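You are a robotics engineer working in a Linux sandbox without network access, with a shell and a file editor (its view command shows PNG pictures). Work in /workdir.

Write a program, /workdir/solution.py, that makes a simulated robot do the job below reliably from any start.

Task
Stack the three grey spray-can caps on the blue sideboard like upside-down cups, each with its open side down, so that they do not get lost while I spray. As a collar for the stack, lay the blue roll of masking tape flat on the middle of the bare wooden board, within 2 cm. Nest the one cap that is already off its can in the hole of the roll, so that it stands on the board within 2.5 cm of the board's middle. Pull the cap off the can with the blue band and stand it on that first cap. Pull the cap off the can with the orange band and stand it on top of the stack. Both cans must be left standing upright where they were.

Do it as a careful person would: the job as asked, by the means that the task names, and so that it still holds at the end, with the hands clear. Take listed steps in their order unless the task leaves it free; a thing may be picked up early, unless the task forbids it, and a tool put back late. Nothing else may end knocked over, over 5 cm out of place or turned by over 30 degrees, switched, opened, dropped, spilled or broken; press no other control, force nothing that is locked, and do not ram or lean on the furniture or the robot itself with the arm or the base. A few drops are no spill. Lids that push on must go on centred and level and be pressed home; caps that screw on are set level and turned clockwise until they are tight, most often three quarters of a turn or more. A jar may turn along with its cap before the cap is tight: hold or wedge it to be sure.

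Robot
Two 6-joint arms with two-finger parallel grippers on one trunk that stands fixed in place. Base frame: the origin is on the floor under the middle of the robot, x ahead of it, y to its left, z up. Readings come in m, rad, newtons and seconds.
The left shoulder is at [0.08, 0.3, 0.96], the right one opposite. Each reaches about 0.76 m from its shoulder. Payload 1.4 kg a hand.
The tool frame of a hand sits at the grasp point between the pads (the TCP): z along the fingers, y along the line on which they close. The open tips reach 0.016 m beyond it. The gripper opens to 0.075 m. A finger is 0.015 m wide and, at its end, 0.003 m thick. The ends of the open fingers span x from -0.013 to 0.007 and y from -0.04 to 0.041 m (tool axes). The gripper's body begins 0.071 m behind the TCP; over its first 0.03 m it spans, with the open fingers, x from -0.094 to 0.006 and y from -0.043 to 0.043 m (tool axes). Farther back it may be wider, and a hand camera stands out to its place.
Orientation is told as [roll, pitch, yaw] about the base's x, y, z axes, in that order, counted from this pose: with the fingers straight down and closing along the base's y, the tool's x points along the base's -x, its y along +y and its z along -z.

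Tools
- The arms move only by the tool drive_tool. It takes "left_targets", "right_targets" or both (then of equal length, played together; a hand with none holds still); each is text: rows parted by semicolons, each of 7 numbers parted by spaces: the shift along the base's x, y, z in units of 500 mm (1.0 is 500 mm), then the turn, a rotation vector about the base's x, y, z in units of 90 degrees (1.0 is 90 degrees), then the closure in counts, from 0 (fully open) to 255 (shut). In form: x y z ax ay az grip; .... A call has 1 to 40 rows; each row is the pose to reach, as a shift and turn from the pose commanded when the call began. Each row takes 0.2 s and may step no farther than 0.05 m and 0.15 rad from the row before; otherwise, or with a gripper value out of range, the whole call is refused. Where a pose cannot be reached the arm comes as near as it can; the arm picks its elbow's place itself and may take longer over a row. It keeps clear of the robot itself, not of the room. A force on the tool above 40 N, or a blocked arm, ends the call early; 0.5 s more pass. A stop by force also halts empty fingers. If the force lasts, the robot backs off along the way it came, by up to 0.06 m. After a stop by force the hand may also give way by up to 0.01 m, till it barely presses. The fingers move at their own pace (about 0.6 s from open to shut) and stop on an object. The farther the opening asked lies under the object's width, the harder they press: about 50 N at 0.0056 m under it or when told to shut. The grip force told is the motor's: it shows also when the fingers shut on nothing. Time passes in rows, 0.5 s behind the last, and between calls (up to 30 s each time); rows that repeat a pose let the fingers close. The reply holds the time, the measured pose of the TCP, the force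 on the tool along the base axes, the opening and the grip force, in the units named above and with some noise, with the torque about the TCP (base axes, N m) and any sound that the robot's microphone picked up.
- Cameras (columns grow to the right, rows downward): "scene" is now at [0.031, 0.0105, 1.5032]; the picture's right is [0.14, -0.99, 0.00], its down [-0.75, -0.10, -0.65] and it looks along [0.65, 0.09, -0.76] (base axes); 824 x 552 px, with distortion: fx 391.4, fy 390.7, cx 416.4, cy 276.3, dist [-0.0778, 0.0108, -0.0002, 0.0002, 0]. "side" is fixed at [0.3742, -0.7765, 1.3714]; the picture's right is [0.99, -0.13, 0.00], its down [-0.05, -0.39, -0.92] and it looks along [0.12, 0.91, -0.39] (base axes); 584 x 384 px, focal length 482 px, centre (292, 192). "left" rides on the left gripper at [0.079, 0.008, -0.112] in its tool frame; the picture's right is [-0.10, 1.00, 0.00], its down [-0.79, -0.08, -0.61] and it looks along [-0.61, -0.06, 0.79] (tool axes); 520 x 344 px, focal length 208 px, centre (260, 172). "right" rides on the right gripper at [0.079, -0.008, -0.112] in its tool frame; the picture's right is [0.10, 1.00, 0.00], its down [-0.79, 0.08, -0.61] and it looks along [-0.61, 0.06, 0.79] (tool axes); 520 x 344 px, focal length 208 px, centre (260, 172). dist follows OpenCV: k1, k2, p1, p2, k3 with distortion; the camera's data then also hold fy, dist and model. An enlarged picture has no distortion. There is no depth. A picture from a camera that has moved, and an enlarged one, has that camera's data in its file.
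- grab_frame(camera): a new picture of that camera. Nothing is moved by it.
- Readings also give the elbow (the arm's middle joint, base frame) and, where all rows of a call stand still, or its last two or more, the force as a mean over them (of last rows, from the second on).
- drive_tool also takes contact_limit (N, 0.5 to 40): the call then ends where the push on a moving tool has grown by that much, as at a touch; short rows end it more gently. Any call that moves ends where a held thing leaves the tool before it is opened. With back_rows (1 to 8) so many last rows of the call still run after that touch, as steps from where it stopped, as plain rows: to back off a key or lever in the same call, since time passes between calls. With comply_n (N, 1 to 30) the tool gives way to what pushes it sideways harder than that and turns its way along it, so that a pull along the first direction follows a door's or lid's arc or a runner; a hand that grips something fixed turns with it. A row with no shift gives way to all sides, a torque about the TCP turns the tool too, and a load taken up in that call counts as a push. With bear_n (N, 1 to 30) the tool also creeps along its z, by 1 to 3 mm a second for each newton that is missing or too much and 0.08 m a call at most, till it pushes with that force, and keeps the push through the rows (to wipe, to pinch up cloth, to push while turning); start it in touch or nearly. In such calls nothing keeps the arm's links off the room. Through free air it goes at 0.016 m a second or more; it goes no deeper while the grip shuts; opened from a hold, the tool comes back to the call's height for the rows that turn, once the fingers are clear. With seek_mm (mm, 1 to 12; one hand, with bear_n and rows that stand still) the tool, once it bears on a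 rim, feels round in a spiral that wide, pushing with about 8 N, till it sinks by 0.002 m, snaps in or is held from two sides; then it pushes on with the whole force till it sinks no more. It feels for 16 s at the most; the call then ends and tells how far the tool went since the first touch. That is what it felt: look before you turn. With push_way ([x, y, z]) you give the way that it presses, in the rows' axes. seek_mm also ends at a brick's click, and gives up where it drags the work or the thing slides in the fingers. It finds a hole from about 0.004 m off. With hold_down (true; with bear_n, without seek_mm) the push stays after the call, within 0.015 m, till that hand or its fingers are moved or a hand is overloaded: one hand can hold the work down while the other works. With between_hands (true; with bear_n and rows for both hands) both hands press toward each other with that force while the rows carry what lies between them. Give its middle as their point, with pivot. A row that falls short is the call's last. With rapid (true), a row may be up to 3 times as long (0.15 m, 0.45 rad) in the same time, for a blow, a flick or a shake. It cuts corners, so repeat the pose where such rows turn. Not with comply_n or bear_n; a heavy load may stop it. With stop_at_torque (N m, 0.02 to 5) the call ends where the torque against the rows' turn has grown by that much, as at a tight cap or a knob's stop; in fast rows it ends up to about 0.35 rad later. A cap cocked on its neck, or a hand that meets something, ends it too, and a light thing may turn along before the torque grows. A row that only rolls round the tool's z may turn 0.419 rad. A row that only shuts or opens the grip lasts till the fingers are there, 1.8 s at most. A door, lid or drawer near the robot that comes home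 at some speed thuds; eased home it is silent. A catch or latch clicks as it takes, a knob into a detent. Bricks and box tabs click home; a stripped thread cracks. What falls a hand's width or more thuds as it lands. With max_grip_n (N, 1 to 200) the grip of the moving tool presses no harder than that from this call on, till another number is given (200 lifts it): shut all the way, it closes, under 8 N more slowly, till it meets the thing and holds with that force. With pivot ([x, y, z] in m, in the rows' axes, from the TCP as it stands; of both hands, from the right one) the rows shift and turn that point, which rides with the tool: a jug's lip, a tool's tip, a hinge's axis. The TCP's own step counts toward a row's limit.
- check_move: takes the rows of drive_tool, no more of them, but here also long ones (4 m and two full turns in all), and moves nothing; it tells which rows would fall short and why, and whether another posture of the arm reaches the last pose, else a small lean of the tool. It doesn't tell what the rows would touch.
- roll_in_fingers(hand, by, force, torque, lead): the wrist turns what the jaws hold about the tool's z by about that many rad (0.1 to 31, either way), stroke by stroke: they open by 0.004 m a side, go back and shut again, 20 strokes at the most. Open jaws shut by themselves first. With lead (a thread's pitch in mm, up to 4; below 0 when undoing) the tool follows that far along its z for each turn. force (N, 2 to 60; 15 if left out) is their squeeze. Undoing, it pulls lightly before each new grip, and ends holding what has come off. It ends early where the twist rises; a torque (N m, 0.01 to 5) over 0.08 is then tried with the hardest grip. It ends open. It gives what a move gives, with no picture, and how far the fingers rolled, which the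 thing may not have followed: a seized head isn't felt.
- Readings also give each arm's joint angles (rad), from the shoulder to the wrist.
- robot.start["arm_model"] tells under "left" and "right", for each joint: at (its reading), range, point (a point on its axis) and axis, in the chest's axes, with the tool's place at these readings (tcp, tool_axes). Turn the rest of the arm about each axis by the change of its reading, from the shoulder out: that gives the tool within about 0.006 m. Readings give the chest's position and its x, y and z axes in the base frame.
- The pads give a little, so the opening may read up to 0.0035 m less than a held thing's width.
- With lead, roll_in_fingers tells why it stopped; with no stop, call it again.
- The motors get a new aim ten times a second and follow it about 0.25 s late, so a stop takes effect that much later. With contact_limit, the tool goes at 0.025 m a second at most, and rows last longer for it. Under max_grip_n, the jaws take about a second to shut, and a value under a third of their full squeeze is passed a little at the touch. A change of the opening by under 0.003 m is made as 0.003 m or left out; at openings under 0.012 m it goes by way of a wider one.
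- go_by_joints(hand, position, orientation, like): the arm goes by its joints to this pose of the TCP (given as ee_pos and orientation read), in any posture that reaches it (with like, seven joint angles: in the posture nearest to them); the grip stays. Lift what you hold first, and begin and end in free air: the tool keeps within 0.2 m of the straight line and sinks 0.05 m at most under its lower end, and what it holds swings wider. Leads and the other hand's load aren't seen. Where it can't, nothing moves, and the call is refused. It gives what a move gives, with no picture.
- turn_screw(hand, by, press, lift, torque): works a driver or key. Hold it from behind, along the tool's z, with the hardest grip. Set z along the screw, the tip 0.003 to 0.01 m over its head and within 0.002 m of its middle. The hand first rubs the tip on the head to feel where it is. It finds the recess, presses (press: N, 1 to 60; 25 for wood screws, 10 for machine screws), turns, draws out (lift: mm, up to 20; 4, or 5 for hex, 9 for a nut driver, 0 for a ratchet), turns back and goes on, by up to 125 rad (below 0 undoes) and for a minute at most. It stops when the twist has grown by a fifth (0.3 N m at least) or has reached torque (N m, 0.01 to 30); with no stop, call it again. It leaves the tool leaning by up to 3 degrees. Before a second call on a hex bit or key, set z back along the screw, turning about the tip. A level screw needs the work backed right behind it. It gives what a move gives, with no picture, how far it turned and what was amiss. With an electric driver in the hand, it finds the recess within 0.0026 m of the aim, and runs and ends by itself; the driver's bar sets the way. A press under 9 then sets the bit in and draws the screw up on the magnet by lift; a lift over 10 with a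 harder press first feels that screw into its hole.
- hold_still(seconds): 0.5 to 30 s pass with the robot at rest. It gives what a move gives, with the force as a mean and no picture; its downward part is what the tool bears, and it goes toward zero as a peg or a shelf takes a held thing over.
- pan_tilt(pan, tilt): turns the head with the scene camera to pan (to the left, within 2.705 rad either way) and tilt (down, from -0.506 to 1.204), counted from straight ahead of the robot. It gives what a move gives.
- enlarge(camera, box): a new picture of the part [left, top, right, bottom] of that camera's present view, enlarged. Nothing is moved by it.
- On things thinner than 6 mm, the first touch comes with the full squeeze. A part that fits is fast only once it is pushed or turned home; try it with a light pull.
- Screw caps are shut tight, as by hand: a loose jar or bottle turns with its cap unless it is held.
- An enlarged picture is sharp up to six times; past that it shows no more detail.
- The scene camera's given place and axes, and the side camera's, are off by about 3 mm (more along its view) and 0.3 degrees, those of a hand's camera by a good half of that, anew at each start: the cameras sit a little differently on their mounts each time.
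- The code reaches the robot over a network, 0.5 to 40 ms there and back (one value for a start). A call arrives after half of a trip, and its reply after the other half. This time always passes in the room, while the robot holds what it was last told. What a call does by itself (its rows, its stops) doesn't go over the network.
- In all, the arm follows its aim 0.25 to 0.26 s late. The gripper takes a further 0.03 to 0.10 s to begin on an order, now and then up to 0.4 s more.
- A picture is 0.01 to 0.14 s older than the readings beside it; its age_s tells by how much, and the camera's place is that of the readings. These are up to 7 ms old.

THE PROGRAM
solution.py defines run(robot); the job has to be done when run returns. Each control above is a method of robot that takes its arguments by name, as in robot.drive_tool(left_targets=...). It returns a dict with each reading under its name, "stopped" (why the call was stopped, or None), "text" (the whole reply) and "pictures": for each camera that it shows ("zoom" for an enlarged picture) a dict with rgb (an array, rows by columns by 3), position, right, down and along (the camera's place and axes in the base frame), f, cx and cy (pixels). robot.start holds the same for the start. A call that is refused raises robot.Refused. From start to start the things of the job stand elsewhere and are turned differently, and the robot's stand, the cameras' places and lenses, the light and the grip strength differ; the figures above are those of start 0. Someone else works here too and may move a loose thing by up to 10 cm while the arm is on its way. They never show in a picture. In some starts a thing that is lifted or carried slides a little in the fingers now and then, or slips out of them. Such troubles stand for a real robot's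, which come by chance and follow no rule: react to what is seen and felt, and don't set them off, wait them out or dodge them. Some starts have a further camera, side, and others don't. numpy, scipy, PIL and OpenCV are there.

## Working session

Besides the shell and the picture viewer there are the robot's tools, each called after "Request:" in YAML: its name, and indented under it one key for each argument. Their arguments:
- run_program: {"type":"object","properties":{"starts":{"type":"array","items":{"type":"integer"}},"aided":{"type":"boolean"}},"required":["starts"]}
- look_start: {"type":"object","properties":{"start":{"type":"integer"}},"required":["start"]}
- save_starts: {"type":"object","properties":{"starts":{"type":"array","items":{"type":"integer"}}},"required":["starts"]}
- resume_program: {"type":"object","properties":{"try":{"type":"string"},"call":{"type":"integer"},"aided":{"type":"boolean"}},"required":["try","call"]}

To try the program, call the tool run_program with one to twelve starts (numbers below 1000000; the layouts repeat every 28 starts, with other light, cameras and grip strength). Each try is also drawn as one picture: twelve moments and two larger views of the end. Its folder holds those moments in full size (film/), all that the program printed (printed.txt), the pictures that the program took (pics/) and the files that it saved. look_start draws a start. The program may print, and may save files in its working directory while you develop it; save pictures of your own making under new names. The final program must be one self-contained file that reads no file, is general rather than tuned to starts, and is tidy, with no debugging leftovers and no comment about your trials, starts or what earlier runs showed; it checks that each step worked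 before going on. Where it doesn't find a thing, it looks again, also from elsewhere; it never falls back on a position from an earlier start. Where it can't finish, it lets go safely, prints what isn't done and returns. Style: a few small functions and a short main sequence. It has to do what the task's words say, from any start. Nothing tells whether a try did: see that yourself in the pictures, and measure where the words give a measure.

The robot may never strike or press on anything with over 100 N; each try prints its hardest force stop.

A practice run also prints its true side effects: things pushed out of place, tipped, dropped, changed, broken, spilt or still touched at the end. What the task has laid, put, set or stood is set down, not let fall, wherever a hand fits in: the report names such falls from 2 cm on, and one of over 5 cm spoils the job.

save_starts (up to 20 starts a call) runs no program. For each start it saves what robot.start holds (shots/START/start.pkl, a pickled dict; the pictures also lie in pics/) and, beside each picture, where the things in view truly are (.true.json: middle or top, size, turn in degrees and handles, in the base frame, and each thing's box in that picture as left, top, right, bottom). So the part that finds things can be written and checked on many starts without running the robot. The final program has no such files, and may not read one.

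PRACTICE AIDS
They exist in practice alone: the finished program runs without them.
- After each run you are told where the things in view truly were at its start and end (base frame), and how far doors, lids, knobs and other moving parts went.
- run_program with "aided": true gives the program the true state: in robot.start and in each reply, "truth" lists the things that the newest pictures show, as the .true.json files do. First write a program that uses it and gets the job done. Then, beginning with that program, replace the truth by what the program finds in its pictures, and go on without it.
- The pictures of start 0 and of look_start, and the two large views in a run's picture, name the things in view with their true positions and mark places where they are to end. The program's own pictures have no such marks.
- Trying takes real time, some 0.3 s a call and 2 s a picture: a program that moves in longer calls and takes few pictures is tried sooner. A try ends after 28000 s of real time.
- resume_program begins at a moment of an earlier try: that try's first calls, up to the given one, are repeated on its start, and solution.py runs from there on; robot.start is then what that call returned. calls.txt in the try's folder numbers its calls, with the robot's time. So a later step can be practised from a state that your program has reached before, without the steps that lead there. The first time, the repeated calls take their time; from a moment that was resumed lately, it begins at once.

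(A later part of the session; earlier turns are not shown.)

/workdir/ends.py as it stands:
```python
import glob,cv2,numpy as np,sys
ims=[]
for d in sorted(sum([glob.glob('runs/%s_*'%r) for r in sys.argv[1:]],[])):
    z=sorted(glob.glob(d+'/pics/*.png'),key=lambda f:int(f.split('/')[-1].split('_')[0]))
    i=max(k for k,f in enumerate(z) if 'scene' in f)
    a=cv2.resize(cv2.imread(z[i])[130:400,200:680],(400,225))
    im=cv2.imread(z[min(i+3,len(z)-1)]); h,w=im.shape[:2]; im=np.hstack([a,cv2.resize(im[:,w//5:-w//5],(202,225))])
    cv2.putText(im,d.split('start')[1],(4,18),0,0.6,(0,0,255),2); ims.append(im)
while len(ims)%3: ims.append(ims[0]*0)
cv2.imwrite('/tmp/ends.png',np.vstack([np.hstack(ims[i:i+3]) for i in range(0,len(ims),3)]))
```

Request:
run_program:
  starts: [836,837,838,839,841,843,846,849,852,854,857,860]

```text
start 836: the program ran to its end; ended at 520 s after 455 calls; force stops 0; side effects: none; picture: runs/075_start836/film.png
truly, at the start (base frame, m): masking tape middle [0.491, 0.142, 0.812], turned 115.0 degrees; bare sample board middle [0.698, -0.053, 0.809], turned 68.0 degrees; lid middle [0.46, -0.062, 0.826], turned 90.0 degrees; spray can middle [0.478, 0.286, 0.889], turned -48.0 degrees; lid middle [0.478, 0.286, 0.973], turned -48.0 degrees; spray can middle [0.462, -0.182, 0.889], turned 158.0 degrees; lid middle [0.462, -0.182, 0.973], turned 158.0 degrees; dial middle [0.47, 0.418, 0.848], turned to 0.0 degrees (shut 0.0, open 355.0); hand vacuum power button middle [0.556, -0.442, 0.952], slid to -0.0 (shut 0.0, open 0.002); hand vacuum middle [0.57, -0.521, 0.876], turned 100.0 degrees; top sideboard drawer middle [0.524, -0.15, 0.63], slid to 0.0 (shut 0.0, open 0.308); kitchen scale middle [0.66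, 0.368, 0.809], turned 90.0 degrees
truly, at the end (base frame, m): masking tape middle [0.689, -0.055, 0.83], turned 93.0 degrees; bare sample board middle [0.698, -0.053, 0.809], turned 68.0 degrees; lid middle [0.689, -0.057, 0.844], turned 76.0 degrees; spray can middle [0.479, 0.284, 0.889], turned -47.0 degrees; lid middle [0.69, -0.055, 0.895], turned -175.0 degrees; spray can middle [0.461, -0.188, 0.889], turned 154.0 degrees; lid middle [0.686, -0.056, 0.947], turned -118.0 degrees; dial middle [0.47, 0.418, 0.848], turned to 0.0 degrees (shut 0.0, open 355.0); hand vacuum power button middle [0.556, -0.442, 0.952], slid to -0.0 (shut 0.0, open 0.002); kitchen timer middle [0.47, 0.418, 0.817], turned 90.0 degrees; hand vacuum middle [0.57, -0.521, 0.876], turned 100.0 degrees; kitchen scale middle [0.66, 0.368, 0.809], turned 90.0 degrees
truly, parts that move: dial turns from 0 (shut) to 355 (open) degrees: 0 at the start, 0 to 0 on the way, 0 at the end; hand vacuum power button slides from 0 (shut) to 2 (open) mm: -0 at the start, -0 to -0 on the way, -0 at the end; top sideboard drawer slides from 0 (shut) to 308 (open) mm: 0 at the start, 0 to 0 on the way, 0 at the end; kitchen scale tare button slides from 0 (shut) to 2 (open) mm: -0 at the start, -0 to -0 on the way, -0 at the end; left sideboard door turns from 0 (shut) to 108 (open) degrees: 0 at the start, 0 to 0 on the way, 0 at the end
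The caps are stacked in the roll and both cans are in their places.

start 837: the program ran to its end; ended at 532 s after 462 calls; force stops 0; side effects: none; picture: runs/075_start837/film.png
truly, at the start (base frame, m): masking tape middle [0.462, 0.074, 0.812], turned -97.0 degrees; bare sample board middle [0.664, -0.006, 0.809], turned -75.0 degrees; lid middle [0.46, -0.053, 0.826], turned 90.0 degrees; spray can middle [0.539, 0.198, 0.889], turned -22.0 degrees; lid middle [0.539, 0.198, 0.973], turned -22.0 degrees; spray can middle [0.531, -0.204, 0.889], turned 54.0 degrees; lid middle [0.531, -0.204, 0.973], turned 54.0 degrees; dial middle [0.47, 0.427, 0.848], turned to 0.0 degrees (shut 0.0, open 355.0); kitchen timer middle [0.47, 0.427, 0.817], turned 90.0 degrees; kitchen scale middle [0.66, 0.377, 0.809], turned 90.0 degrees; top sideboard drawer middle [0.524, -0.25, 0.63], slid to 0.0 (shut 0.0, open 0.308); hand vacuum middle [0.57, -0.621, 0.876], turned 100.0 degrees
truly, at the end (base frame, m): masking tape middle [0.656, -0.004, 0.83], turned -93.0 degrees; bare sample board middle [0.664, -0.006, 0.809], turned -75.0 degrees; lid middle [0.655, -0.003, 0.844], turned 105.0 degrees; spray can middle [0.538, 0.198, 0.889], turned -22.0 degrees; lid middle [0.657, -0.003, 0.895], turned 176.0 degrees; spray can middle [0.533, -0.199, 0.889], turned 56.0 degrees; lid middle [0.657, -0.004, 0.947], turned -147.0 degrees; dial middle [0.47, 0.427, 0.848], turned to 0.0 degrees (shut 0.0, open 355.0); kitchen timer middle [0.47, 0.427, 0.817], turned 90.0 degrees; hand vacuum power button middle [0.556, -0.542, 0.952], slid to -0.0 (shut 0.0, open 0.002); hand vacuum middle [0.57, -0.621, 0.876], turned 100.0 degrees; kitchen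 scale middle [0.66, 0.377, 0.809], turned 90.0 degrees
truly, parts that move: dial turns from 0 (shut) to 355 (open) degrees: 0 at the start, 0 to 0 on the way, 0 at the end; top sideboard drawer slides from 0 (shut) to 308 (open) mm: 0 at the start, 0 to 0 on the way, 0 at the end; hand vacuum power button slides from 0 (shut) to 2 (open) mm: -0 at the start, -0 to -0 on the way, -0 at the end; left sideboard door turns from 0 (shut) to 108 (open) degrees: 0 at the start, 0 to 0 on the way, 0 at the end; kitchen scale tare button slides from 0 (shut) to 2 (open) mm: -0 at the start, -0 to -0 on the way, -0 at the end
The caps are stacked in the roll and both cans are in their places.

start 838: the program ran to its end; ended at 701 s after 605 calls; force stops 0; side effects: none; picture: runs/075_start838/film.png
truly, at the start (base frame, m): masking tape middle [0.45, -0.02, 0.812], turned 143.0 degrees; bare sample board middle [0.655, -0.143, 0.809], turned -54.0 degrees; lid middle [0.46, -0.172, 0.826], turned 90.0 degrees; spray can middle [0.423, 0.132, 0.889], turned 28.0 degrees; lid middle [0.423, 0.132, 0.973], turned 28.0 degrees; spray can middle [0.437, -0.309, 0.889], turned -158.0 degrees; lid middle [0.437, -0.309, 0.973], turned -158.0 degrees; dial middle [0.47, 0.308, 0.848], turned to 0.0 degrees (shut 0.0, open 355.0); kitchen timer middle [0.47, 0.308, 0.817], turned 90.0 degrees; kitchen scale middle [0.66, 0.258, 0.809], turned 90.0 degrees; top sideboard drawer middle [0.524, -0.2, 0.63], slid to 0.0 (shut 0.0, open 0.308); kitchen scale tare button middle [0.746, 0.313, 0.819], slid to -0.0 (shut 0.0, open 0.002); hand vacuum power button middle [0.556, -0.492, 0.952], slid to -0.0 (shut 0.0, open 0.002); hand vacuum middle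 [0.57, -0.571, 0.876], turned 100.0 degrees
truly, at the end (base frame, m): masking tape middle [0.656, -0.143, 0.83], turned 105.0 degrees; bare sample board middle [0.655, -0.143, 0.809], turned -54.0 degrees; lid middle [0.659, -0.143, 0.844], turned 91.0 degrees; spray can middle [0.426, 0.126, 0.889], turned -52.0 degrees; lid middle [0.659, -0.144, 0.895], turned 136.0 degrees; spray can middle [0.434, -0.313, 0.889], turned -115.0 degrees; lid middle [0.662, -0.145, 0.947], turned -38.0 degrees; hand vacuum power button middle [0.556, -0.492, 0.952], slid to -0.0 (shut 0.0, open 0.002); dial middle [0.47, 0.308, 0.848], turned to 0.0 degrees (shut 0.0, open 355.0); kitchen timer middle [0.47, 0.308, 0.817], turned 90.0 degrees; hand vacuum middle [0.57, -0.571, 0.876], turned 100.0 degrees
truly, parts that move: dial turns from 0 (shut) to 355 (open) degrees: 0 at the start, 0 to 0 on the way, 0 at the end; top sideboard drawer slides from 0 (shut) to 308 (open) mm: 0 at the start, 0 to 0 on the way, 0 at the end; kitchen scale tare button slides from 0 (shut) to 2 (open) mm: -0 at the start, -0 to -0 on the way, -0 at the end; hand vacuum power button slides from 0 (shut) to 2 (open) mm: -0 at the start, -0 to -0 on the way, -0 at the end
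Setback: the can has slid in the fingers.
Setback: the can has slid in the fingers.
The caps are stacked in the roll and both cans are in their places.

start 839: the program ran to its end; ended at 551 s after 505 calls; force stops 0; side effects: none; picture: runs/075_start839/film.png
truly, at the start (base frame, m): masking tape middle [0.463, 0.137, 0.812], turned -87.0 degrees; bare sample board middle [0.655, 0.207, 0.809], turned -38.0 degrees; lid middle [0.46, 0.028, 0.826], turned 90.0 degrees; spray can middle [0.471, 0.296, 0.889], turned -149.0 degrees; lid middle [0.471, 0.296, 0.973], turned -149.0 degrees; spray can middle [0.551, -0.117, 0.889], turned -68.0 degrees; lid middle [0.551, -0.117, 0.973], turned -68.0 degrees; hand vacuum power button middle [0.556, -0.442, 0.952], slid to -0.0 (shut 0.0, open 0.002); hand vacuum middle [0.57, -0.521, 0.876], turned 100.0 degrees; dial middle [0.47, 0.508, 0.848], turned to 0.0 degrees (shut 0.0, open 355.0); kitchen timer middle [0.47, 0.508, 0.817], turned 90.0 degrees; top sideboard drawer middle [0.524, -0.15, 0.63], slid to 0.0 (shut 0.0, open 0.308); kitchen scale middle [0.66, 0.458, 0.809], turned 90.0 degrees
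truly, at the end (base frame, m): masking tape middle [0.657, 0.209, 0.83], turned -53.0 degrees; bare sample board middle [0.655, 0.207, 0.809], turned -38.0 degrees; lid middle [0.658, 0.211, 0.844], turned 125.0 degrees; spray can middle [0.471, 0.295, 0.889], turned -149.0 degrees; lid middle [0.657, 0.21, 0.895], turned 150.0 degrees; spray can middle [0.55, -0.117, 0.889], turned -69.0 degrees; lid middle [0.659, 0.211, 0.947], turned 117.0 degrees; hand vacuum power button middle [0.556, -0.442, 0.952], slid to -0.0 (shut 0.0, open 0.002); dial middle [0.47, 0.508, 0.848], turned to 0.0 degrees (shut 0.0, open 355.0); kitchen timer middle [0.47, 0.508, 0.817], turned 90.0 degrees; hand vacuum middle [0.57, -0.521, 0.876], turned 100.0 degrees; kitchen scale middle [0.66, 0.458, 0.809], turned 90.0 degrees
truly, parts that move: hand vacuum power button slides from 0 (shut) to 2 (open) mm: -0 at the start, -0 to -0 on the way, -0 at the end; dial turns from 0 (shut) to 355 (open) degrees: 0 at the start, 0 to 0 on the way, 0 at the end; top sideboard drawer slides from 0 (shut) to 308 (open) mm: 0 at the start, 0 to 0 on the way, 0 at the end; kitchen scale tare button slides from 0 (shut) to 2 (open) mm: -0 at the start, -0 to -0 on the way, -0 at the end; left sideboard door turns from 0 (shut) to 108 (open) degrees: 0 at the start, 0 to 0 on the way, 0 at the end
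The caps are stacked in the roll and both cans are in their places.

start 841: the program ran to its end; ended at 502 s after 455 calls; force stops 0; side effects: none; picture: runs/075_start841/film.png
truly, at the start (base frame, m): masking tape middle [0.478, 0.012, 0.812], turned 6.0 degrees; bare sample board middle [0.647, -0.116, 0.809], turned 74.0 degrees; lid middle [0.46, -0.139, 0.826], turned 90.0 degrees; spray can middle [0.595, 0.091, 0.889], turned -15.0 degrees; lid middle [0.595, 0.091, 0.973], turned -15.0 degrees; spray can middle [0.432, -0.238, 0.889], turned 40.0 degrees; lid middle [0.432, -0.238, 0.973], turned 40.0 degrees; dial middle [0.47, 0.341, 0.848], turned to 0.0 degrees (shut 0.0, open 355.0); kitchen timer middle [0.47, 0.341, 0.817], turned 90.0 degrees; kitchen scale middle [0.66, 0.291, 0.809], turned 90.0 degrees; hand vacuum power button middle [0.556, -0.442, 0.952], slid to -0.0 (shut 0.0, open 0.002); top sideboard drawer middle [0.524, -0.15, 0.63], slid to 0.0 (shut 0.0, open 0.308); hand vacuum middle [0.57, -0.521, 0.876], turned 100.0 degrees; kitchen scale tare button middle [0.746, 0.346, 0.819], slid to -0.0 (shut 0.0, open 0.002)
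truly, at the end (base frame, m): masking tape middle [0.649, -0.112, 0.83], turned 20.0 degrees; bare sample board middle [0.647, -0.116, 0.809], turned 74.0 degrees; lid middle [0.65, -0.113, 0.844], turned 127.0 degrees; spray can middle [0.596, 0.088, 0.889], turned -15.0 degrees; lid middle [0.648, -0.113, 0.895], turned -161.0 degrees; spray can middle [0.433, -0.232, 0.889], turned 40.0 degrees; lid middle [0.648, -0.111, 0.947], turned -163.0 degrees; hand vacuum power button middle [0.556, -0.442, 0.952], slid to -0.0 (shut 0.0, open 0.002); dial middle [0.47, 0.341, 0.848], turned to 0.0 degrees (shut 0.0, open 355.0); kitchen timer middle [0.47, 0.341, 0.817], turned 90.0 degrees; hand vacuum middle [0.57, -0.521, 0.876], turned 100.0 degrees
truly, parts that move: dial turns from 0 (shut) to 355 (open) degrees: 0 at the start, 0 to 0 on the way, 0 at the end; hand vacuum power button slides from 0 (shut) to 2 (open) mm: -0 at the start, -0 to -0 on the way, -0 at the end; top sideboard drawer slides from 0 (shut) to 308 (open) mm: 0 at the start, 0 to 0 on the way, 0 at the end; kitchen scale tare button slides from 0 (shut) to 2 (open) mm: -0 at the start, -0 to -0 on the way, -0 at the end
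The caps are stacked in the roll and both cans are in their places.

start 843: the program ran to its end; ended at 584 s after 507 calls; force stops 0; side effects: none; picture: runs/075_start843/film.png
truly, at the start (base frame, m): masking tape middle [0.446, 0.001, 0.812], turned -87.0 degrees; bare sample board middle [0.645, 0.033, 0.809], turned 106.0 degrees; lid middle [0.46, -0.126, 0.826], turned 90.0 degrees; spray can middle [0.449, 0.131, 0.889], turned 142.0 degrees; lid middle [0.449, 0.131, 0.973], turned 142.0 degrees; spray can middle [0.511, -0.205, 0.889], turned 91.0 degrees; lid middle [0.511, -0.205, 0.973], turned 91.0 degrees; dial middle [0.47, 0.354, 0.848], turned to 0.0 degrees (shut 0.0, open 355.0); kitchen timer middle [0.47, 0.354, 0.817], turned 90.0 degrees; hand vacuum power button middle [0.556, -0.442, 0.952], slid to -0.0 (shut 0.0, open 0.002); hand vacuum middle [0.57, -0.521, 0.876], turned 100.0 degrees; kitchen scale middle [0.66, 0.304, 0.809], turned 90.0 degrees; top sideboard drawer middle [0.524, -0.15, 0.63], slid to 0.0 (shut 0.0, open 0.308); kitchen scale tare button middle [0.746, 0.359, 0.819], slid to -0.0 (shut 0.0, open 0.002)
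truly, at the end (base frame, m): masking tape middle [0.638, 0.033, 0.83], turned -75.0 degrees; bare sample board middle [0.645, 0.033, 0.809], turned 106.0 degrees; lid middle [0.638, 0.032, 0.844], turned 125.0 degrees; spray can middle [0.447, 0.128, 0.889], turned 144.0 degrees; lid middle [0.636, 0.032, 0.895], turned -2.0 degrees; spray can middle [0.512, -0.198, 0.889], turned 160.0 degrees; lid middle [0.636, 0.03, 0.947], turned -60.0 degrees; hand vacuum power button middle [0.556, -0.442, 0.952], slid to -0.0 (shut 0.0, open 0.002); dial middle [0.47, 0.354, 0.848], turned to 0.0 degrees (shut 0.0, open 355.0); kitchen timer middle [0.47, 0.354, 0.817], turned 90.0 degrees; hand vacuum middle [0.57, -0.521, 0.876], turned 100.0 degrees
truly, parts that move: dial turns from 0 (shut) to 355 (open) degrees: 0 at the start, 0 to 0 on the way, 0 at the end; hand vacuum power button slides from 0 (shut) to 2 (open) mm: -0 at the start, -0 to -0 on the way, -0 at the end; top sideboard drawer slides from 0 (shut) to 308 (open) mm: 0 at the start, 0 to 0 on the way, 0 at the end; kitchen scale tare button slides from 0 (shut) to 2 (open) mm: -0 at the start, -0 to -0 on the way, -0 at the end
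Setback: the can has slid in the fingers.
The caps are stacked in the roll and both cans are in their places.

start 846: the program ran to its end; ended at 480 s after 403 calls; force stops 0; side effects: none; picture: runs/075_start846/film.png
truly, at the start (base frame, m): masking tape middle [0.423, 0.005, 0.812], turned 85.0 degrees; bare sample board middle [0.691, 0.03, 0.809], turned -8.0 degrees; lid middle [0.46, -0.102, 0.826], turned 90.0 degrees; spray can middle [0.445, 0.166, 0.889], turned 90.0 degrees; lid middle [0.445, 0.166, 0.973], turned 90.0 degrees; spray can middle [0.495, -0.202, 0.889], turned -88.0 degrees; lid middle [0.495, -0.202, 0.973], turned -88.0 degrees; dial middle [0.47, 0.378, 0.848], turned to 0.0 degrees (shut 0.0, open 355.0); kitchen timer middle [0.47, 0.378, 0.817], turned 90.0 degrees; hand vacuum middle [0.57, -0.521, 0.876], turned 100.0 degrees; kitchen scale middle [0.66, 0.328, 0.809], turned 90.0 degrees; top sideboard drawer middle [0.524, -0.15, 0.63], slid to 0.0 (shut 0.0, open 0.308); kitchen scale tare button middle [0.746, 0.383, 0.819], slid to -0.0 (shut 0.0, open 0.002)
truly, at the end (base frame, m): masking tape middle [0.683, 0.032, 0.83], turned 90.0 degrees; bare sample board middle [0.691, 0.03, 0.809], turned -8.0 degrees; lid middle [0.682, 0.032, 0.844], turned 112.0 degrees; spray can middle [0.444, 0.167, 0.889], turned 89.0 degrees; lid middle [0.682, 0.03, 0.895], turned 7.0 degrees; spray can middle [0.495, -0.201, 0.889], turned -88.0 degrees; lid middle [0.683, 0.03, 0.947], turned 95.0 degrees; hand vacuum power button middle [0.556, -0.442, 0.952], slid to -0.0 (shut 0.0, open 0.002); dial middle [0.47, 0.378, 0.848], turned to 0.0 degrees (shut 0.0, open 355.0); kitchen timer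 middle [0.47, 0.378, 0.817], turned 90.0 degrees; hand vacuum middle [0.57, -0.521, 0.876], turned 100.0 degrees
truly, parts that move: dial turns from 0 (shut) to 355 (open) degrees: 0 at the start, 0 to 0 on the way, 0 at the end; top sideboard drawer slides from 0 (shut) to 308 (open) mm: 0 at the start, 0 to 0 on the way, 0 at the end; kitchen scale tare button slides from 0 (shut) to 2 (open) mm: -0 at the start, -0 to -0 on the way, -0 at the end; hand vacuum power button slides from 0 (shut) to 2 (open) mm: -0 at the start, -0 to -0 on the way, -0 at the end
The caps are stacked in the roll and both cans are in their places.

start 849: the program ran to its end; ended at 496 s after 457 calls; force stops 0; side effects: none; picture: runs/075_start849/film.png
truly, at the start (base frame, m): masking tape middle [0.445, 0.066, 0.812], turned 94.0 degrees; bare sample board middle [0.628, -0.057, 0.809], turned -16.0 degrees; lid middle [0.46, -0.085, 0.826], turned 90.0 degrees; spray can middle [0.533, 0.206, 0.889], turned -160.0 degrees; lid middle [0.533, 0.206, 0.973], turned -160.0 degrees; spray can middle [0.449, -0.229, 0.889], turned 121.0 degrees; lid middle [0.449, -0.229, 0.973], turned 121.0 degrees; dial middle [0.47, 0.395, 0.848], turned to 0.0 degrees (shut 0.0, open 355.0); kitchen timer middle [0.47, 0.395, 0.817], turned 90.0 degrees; kitchen scale middle [0.66, 0.345, 0.809], turned 90.0 degrees; hand vacuum power button middle [0.556, -0.442, 0.952], slid to -0.0 (shut 0.0, open 0.002); hand vacuum middle [0.57, -0.521, 0.876], turned 100.0 degrees; top sideboard drawer middle [0.524, -0.15, 0.63], slid to 0.0 (shut 0.0, open 0.308)
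truly, at the end (base frame, m): masking tape middle [0.631, -0.056, 0.83], turned 105.0 degrees; bare sample board middle [0.628, -0.057, 0.809], turned -16.0 degrees; lid middle [0.632, -0.057, 0.844], turned 85.0 degrees; spray can middle [0.531, 0.205, 0.889], turned -160.0 degrees; lid middle [0.633, -0.058, 0.895], turned 84.0 degrees; spray can middle [0.448, -0.224, 0.889], turned 122.0 degrees; lid middle [0.631, -0.06, 0.947], turned -77.0 degrees; dial middle [0.47, 0.395, 0.848], turned to 0.0 degrees (shut 0.0, open 355.0); hand vacuum power button middle [0.556, -0.442, 0.952], slid to -0.0 (shut 0.0, open 0.002); kitchen timer middle [0.47, 0.395, 0.817], turned 90.0 degrees; hand vacuum middle [0.57, -0.521, 0.876], turned 100.0 degrees
truly, parts that move: dial turns from 0 (shut) to 355 (open) degrees: 0 at the start, 0 to 0 on the way, 0 at the end; hand vacuum power button slides from 0 (shut) to 2 (open) mm: -0 at the start, -0 to -0 on the way, -0 at the end; top sideboard drawer slides from 0 (shut) to 308 (open) mm: 0 at the start, 0 to 0 on the way, 0 at the end; kitchen scale tare button slides from 0 (shut) to 2 (open) mm: -0 at the start, -0 to -0 on the way, -0 at the end; left sideboard door turns from 0 (shut) to 108 (open) degrees: 0 at the start, 0 to 0 on the way, 0 at the end
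The caps are stacked in the roll and both cans are in their places.

start 852: the program ran to its end; ended at 610 s after 553 calls; force stops 0; side effects: none; picture: runs/075_start852/film.png
truly, at the start (base frame, m): masking tape middle [0.455, -0.076, 0.812], turned -37.0 degrees; bare sample board middle [0.669, -0.146, 0.809], turned -6.0 degrees; lid middle [0.46, -0.21, 0.826], turned 90.0 degrees; spray can middle [0.623, 0.053, 0.889], turned 110.0 degrees; lid middle [0.623, 0.053, 0.973], turned 110.0 degrees; spray can middle [0.549, -0.312, 0.889], turned 95.0 degrees; lid middle [0.549, -0.312, 0.973], turned 95.0 degrees; dial middle [0.47, 0.27, 0.848], turned to 0.0 degrees (shut 0.0, open 355.0); kitchen timer middle [0.47, 0.27, 0.817], turned 90.0 degrees; kitchen scale middle [0.66, 0.22, 0.809], turned 90.0 degrees; hand vacuum middle [0.57, -0.571, 0.876], turned 100.0 degrees; top sideboard drawer middle [0.524, -0.2, 0.63], slid to 0.0 (shut 0.0, open 0.308); kitchen scale tare button middle [0.746, 0.275, 0.819], slid to -0.0 (shut 0.0, open 0.002)
truly, at the end (base frame, m): masking tape middle [0.673, -0.147, 0.83], turned -48.0 degrees; bare sample board middle [0.669, -0.146, 0.809], turned -6.0 degrees; lid middle [0.673, -0.146, 0.844], turned 91.0 degrees; spray can middle [0.623, 0.051, 0.889], turned 110.0 degrees; lid middle [0.673, -0.148, 0.895], turned -24.0 degrees; spray can middle [0.549, -0.31, 0.889], turned 100.0 degrees; lid middle [0.676, -0.147, 0.947], turned -111.0 degrees; hand vacuum power button middle [0.556, -0.492, 0.952], slid to -0.0 (shut 0.0, open 0.002); dial middle [0.47, 0.27, 0.848], turned to 0.0 degrees (shut 0.0, open 355.0); kitchen timer middle [0.47, 0.27, 0.817], turned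 90.0 degrees; hand vacuum middle [0.57, -0.571, 0.876], turned 100.0 degrees
truly, parts that move: dial turns from 0 (shut) to 355 (open) degrees: 0 at the start, 0 to 0 on the way, 0 at the end; top sideboard drawer slides from 0 (shut) to 308 (open) mm: 0 at the start, 0 to 0 on the way, 0 at the end; kitchen scale tare button slides from 0 (shut) to 2 (open) mm: -0 at the start, -0 to -0 on the way, -0 at the end; hand vacuum power button slides from 0 (shut) to 2 (open) mm: -0 at the start, -0 to -0 on the way, -0 at the end
The caps are stacked in the roll and both cans are in their places.

start 854: the program ran to its end; ended at 588 s after 513 calls; force stops 0; side effects: none; picture: runs/075_start854/film.png
truly, at the start (base frame, m): masking tape middle [0.45, 0.189, 0.812], turned -93.0 degrees; bare sample board middle [0.646, 0.048, 0.809], turned -88.0 degrees; lid middle [0.46, 0.046, 0.826], turned 90.0 degrees; spray can middle [0.511, 0.325, 0.889], turned -45.0 degrees; lid middle [0.511, 0.325, 0.973], turned -45.0 degrees; spray can middle [0.498, -0.071, 0.889], turned 170.0 degrees; lid middle [0.498, -0.071, 0.973], turned 170.0 degrees; hand vacuum middle [0.57, -0.471, 0.876], turned 100.0 degrees; dial middle [0.47, 0.526, 0.848], turned to 0.0 degrees (shut 0.0, open 355.0); kitchen timer middle [0.47, 0.526, 0.817], turned 90.0 degrees; top sideboard drawer middle [0.524, -0.1, 0.63], slid to 0.0 (shut 0.0, open 0.308); kitchen scale middle [0.66, 0.476, 0.809], turned 90.0 degrees
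truly, at the end (base frame, m): masking tape middle [0.646, 0.048, 0.83], turned -109.0 degrees; bare sample board middle [0.646, 0.048, 0.809], turned -88.0 degrees; lid middle [0.65, 0.049, 0.844], turned 99.0 degrees; spray can middle [0.491, 0.32, 0.889], turned -42.0 degrees; lid middle [0.649, 0.05, 0.895], turned 167.0 degrees; spray can middle [0.499, -0.071, 0.889], turned 170.0 degrees; lid middle [0.649, 0.048, 0.947], turned -36.0 degrees; hand vacuum power button middle [0.556, -0.392, 0.952], slid to -0.0 (shut 0.0, open 0.002); dial middle [0.47, 0.526, 0.848], turned to 0.0 degrees (shut 0.0, open 355.0); kitchen timer middle [0.47, 0.526, 0.817], turned 90.0 degrees; hand vacuum middle [0.57, -0.471, 0.876], turned 100.0 degrees; kitchen scale middle [0.66, 0.476, 0.809], turned 90.0 degrees
truly, parts that move: dial turns from 0 (shut) to 355 (open) degrees: 0 at the start, 0 to 0 on the way, 0 at the end; top sideboard drawer slides from 0 (shut) to 308 (open) mm: 0 at the start, 0 to 0 on the way, 0 at the end; hand vacuum power button slides from 0 (shut) to 2 (open) mm: -0 at the start, -0 to -0 on the way, -0 at the end; kitchen scale tare button slides from 0 (shut) to 2 (open) mm: -0 at the start, -0 to -0 on the way, -0 at the end
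Setback: the can has slid in the fingers.
The caps are stacked in the roll and both cans are in their places.

start 857: the program ran to its end; ended at 462 s after 408 calls; force stops 0; side effects: none; picture: runs/075_start857/film.png
truly, at the start (base frame, m): masking tape middle [0.438, -0.008, 0.812], turned 9.0 degrees; bare sample board middle [0.653, 0.007, 0.809], turned 170.0 degrees; lid middle [0.46, -0.124, 0.826], turned 90.0 degrees; spray can middle [0.445, 0.172, 0.889], turned -154.0 degrees; lid middle [0.445, 0.172, 0.973], turned -154.0 degrees; spray can middle [0.519, -0.261, 0.889], turned -162.0 degrees; lid middle [0.519, -0.261, 0.973], turned -162.0 degrees; dial middle [0.47, 0.356, 0.848], turned to 0.0 degrees (shut 0.0, open 355.0); kitchen timer middle [0.47, 0.356, 0.817], turned 90.0 degrees; kitchen scale middle [0.66, 0.306, 0.809], turned 90.0 degrees; hand vacuum power button middle [0.556, -0.442, 0.952], slid to -0.0 (shut 0.0, open 0.002); hand vacuum middle [0.57, -0.521, 0.876], turned 100.0 degrees; kitchen scale tare button middle [0.746, 0.361, 0.819], slid to -0.0 (shut 0.0, open 0.002); top sideboard drawer middle [0.524, -0.15, 0.63], slid to 0.0 (shut 0.0, open 0.308)
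truly, at the end (base frame, m): masking tape middle [0.645, 0.008, 0.83], turned 20.0 degrees; bare sample board middle [0.653, 0.007, 0.809], turned 170.0 degrees; lid middle [0.645, 0.005, 0.844], turned 94.0 degrees; spray can middle [0.447, 0.173, 0.889], turned -154.0 degrees; lid middle [0.643, 0.006, 0.895], turned 113.0 degrees; spray can middle [0.52, -0.258, 0.889], turned -162.0 degrees; lid middle [0.644, 0.01, 0.947], turned 2.0 degrees; hand vacuum power button middle [0.556, -0.442, 0.952], slid to -0.0 (shut 0.0, open 0.002); dial middle [0.47, 0.356, 0.848], turned to 0.0 degrees (shut 0.0, open 355.0); kitchen timer middle [0.47, 0.356, 0.817], turned 90.0 degrees; hand vacuum middle [0.57, -0.521, 0.876], turned 100.0 degrees
truly, parts that move: dial turns from 0 (shut) to 355 (open) degrees: 0 at the start, 0 to 0 on the way, 0 at the end; hand vacuum power button slides from 0 (shut) to 2 (open) mm: -0 at the start, -0 to -0 on the way, -0 at the end; kitchen scale tare button slides from 0 (shut) to 2 (open) mm: -0 at the start, -0 to -0 on the way, -0 at the end; top sideboard drawer slides from 0 (shut) to 308 (open) mm: 0 at the start, 0 to 0 on the way, 0 at the end
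The caps are stacked in the roll and both cans are in their places.

start 860: the program ran to its end; ended at 516 s after 451 calls; force stops 0; side effects: none; picture: runs/075_start860/film.png
truly, at the start (base frame, m): masking tape middle [0.404, 0.008, 0.812], turned -21.0 degrees; bare sample board middle [0.634, -0.009, 0.809], turned 40.0 degrees; lid middle [0.41, -0.123, 0.826], turned 90.0 degrees; spray can middle [0.368, 0.242, 0.889], turned -87.0 degrees; lid middle [0.368, 0.242, 0.973], turned -87.0 degrees; spray can middle [0.527, -0.204, 0.889], turned -12.0 degrees; lid middle [0.527, -0.204, 0.973], turned -12.0 degrees; dial middle [0.42, 0.357, 0.848], turned to 0.0 degrees (shut 0.0, open 355.0); kitchen timer middle [0.42, 0.357, 0.817], turned 90.0 degrees; kitchen scale middle [0.61, 0.307, 0.809], turned 90.0 degrees; hand vacuum middle [0.52, -0.521, 0.876], turned 100.0 degrees; top sideboard drawer middle [0.474, -0.15, 0.63], slid to 0.0 (shut 0.0, open 0.308)
truly, at the end (base frame, m): masking tape middle [0.634, -0.008, 0.83], turned -22.0 degrees; bare sample board middle [0.634, -0.009, 0.809], turned 40.0 degrees; lid middle [0.635, -0.005, 0.844], turned 112.0 degrees; spray can middle [0.367, 0.241, 0.889], turned -88.0 degrees; lid middle [0.635, -0.004, 0.895], turned 4.0 degrees; spray can middle [0.527, -0.202, 0.889], turned -11.0 degrees; lid middle [0.635, -0.004, 0.947], turned 159.0 degrees; hand vacuum power button middle [0.506, -0.442, 0.952], slid to -0.0 (shut 0.0, open 0.002); dial middle [0.42, 0.357, 0.848], turned to 0.0 degrees (shut 0.0, open 355.0); kitchen timer middle [0.42, 0.357, 0.817], turned 90.0 degrees; hand vacuum middle [0.52, -0.521, 0.876], turned 100.0 degrees; kitchen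 scale middle [0.61, 0.307, 0.809], turned 90.0 degrees
truly, parts that move: dial turns from 0 (shut) to 355 (open) degrees: 0 at the start, 0 to 0 on the way, 0 at the end; top sideboard drawer slides from 0 (shut) to 308 (open) mm: 0 at the start, 0 to 0 on the way, 0 at the end; hand vacuum power button slides from 0 (shut) to 2 (open) mm: -0 at the start, -0 to -0 on the way, -0 at the end; kitchen scale tare button slides from 0 (shut) to 2 (open) mm: -0 at the start, -0 to -0 on the way, -0 at the end
The caps are stacked in the roll and both cans are in their places.
```

```bash
cd /workdir && cmp solution.py runs/075_start836/solution.py && echo "solution.py = build tried in run 075" && cp solution.py good_075.py && rm -rf parts_v12 && cp -r parts parts_v12 && python3 ends.py 075; tail -n 5 runs/075_*/printed.txt
```

```text
solution.py = build tried in run 075
==> runs/075_start836/printed.txt <==
The caps are stacked in the roll and both cans are in their places.

==> runs/075_start837/printed.txt <==
The caps are stacked in the roll and both cans are in their places.

==> runs/075_start838/printed.txt <==
Setback: the can has slid in the fingers.
Setback: the can has slid in the fingers.
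The caps are stacked in the roll and both cans are in their places.

==> runs/075_start839/printed.txt <==
The caps are stacked in the roll and both cans are in their places.

==> runs/075_start841/printed.txt <==
The caps are stacked in the roll and both cans are in their places.

==> runs/075_start843/printed.txt <==
Setback: the can has slid in the fingers.
The caps are stacked in the roll and both cans are in their places.

==> runs/075_start846/printed.txt <==
The caps are stacked in the roll and both cans are in their places.

==> runs/075_start849/printed.txt <==
The caps are stacked in the roll and both cans are in their places.

==> runs/075_start852/printed.txt <==
The caps are stacked in the roll and both cans are in their places.

==> runs/075_start854/printed.txt <==
Setback: the can has slid in the fingers.
The caps are stacked in the roll and both cans are in their places.

==> runs/075_start857/printed.txt <==
The caps are stacked in the roll and both cans are in their places.

==> runs/075_start860/printed.txt <==
The caps are stacked in the roll and both cans are in their places.
```

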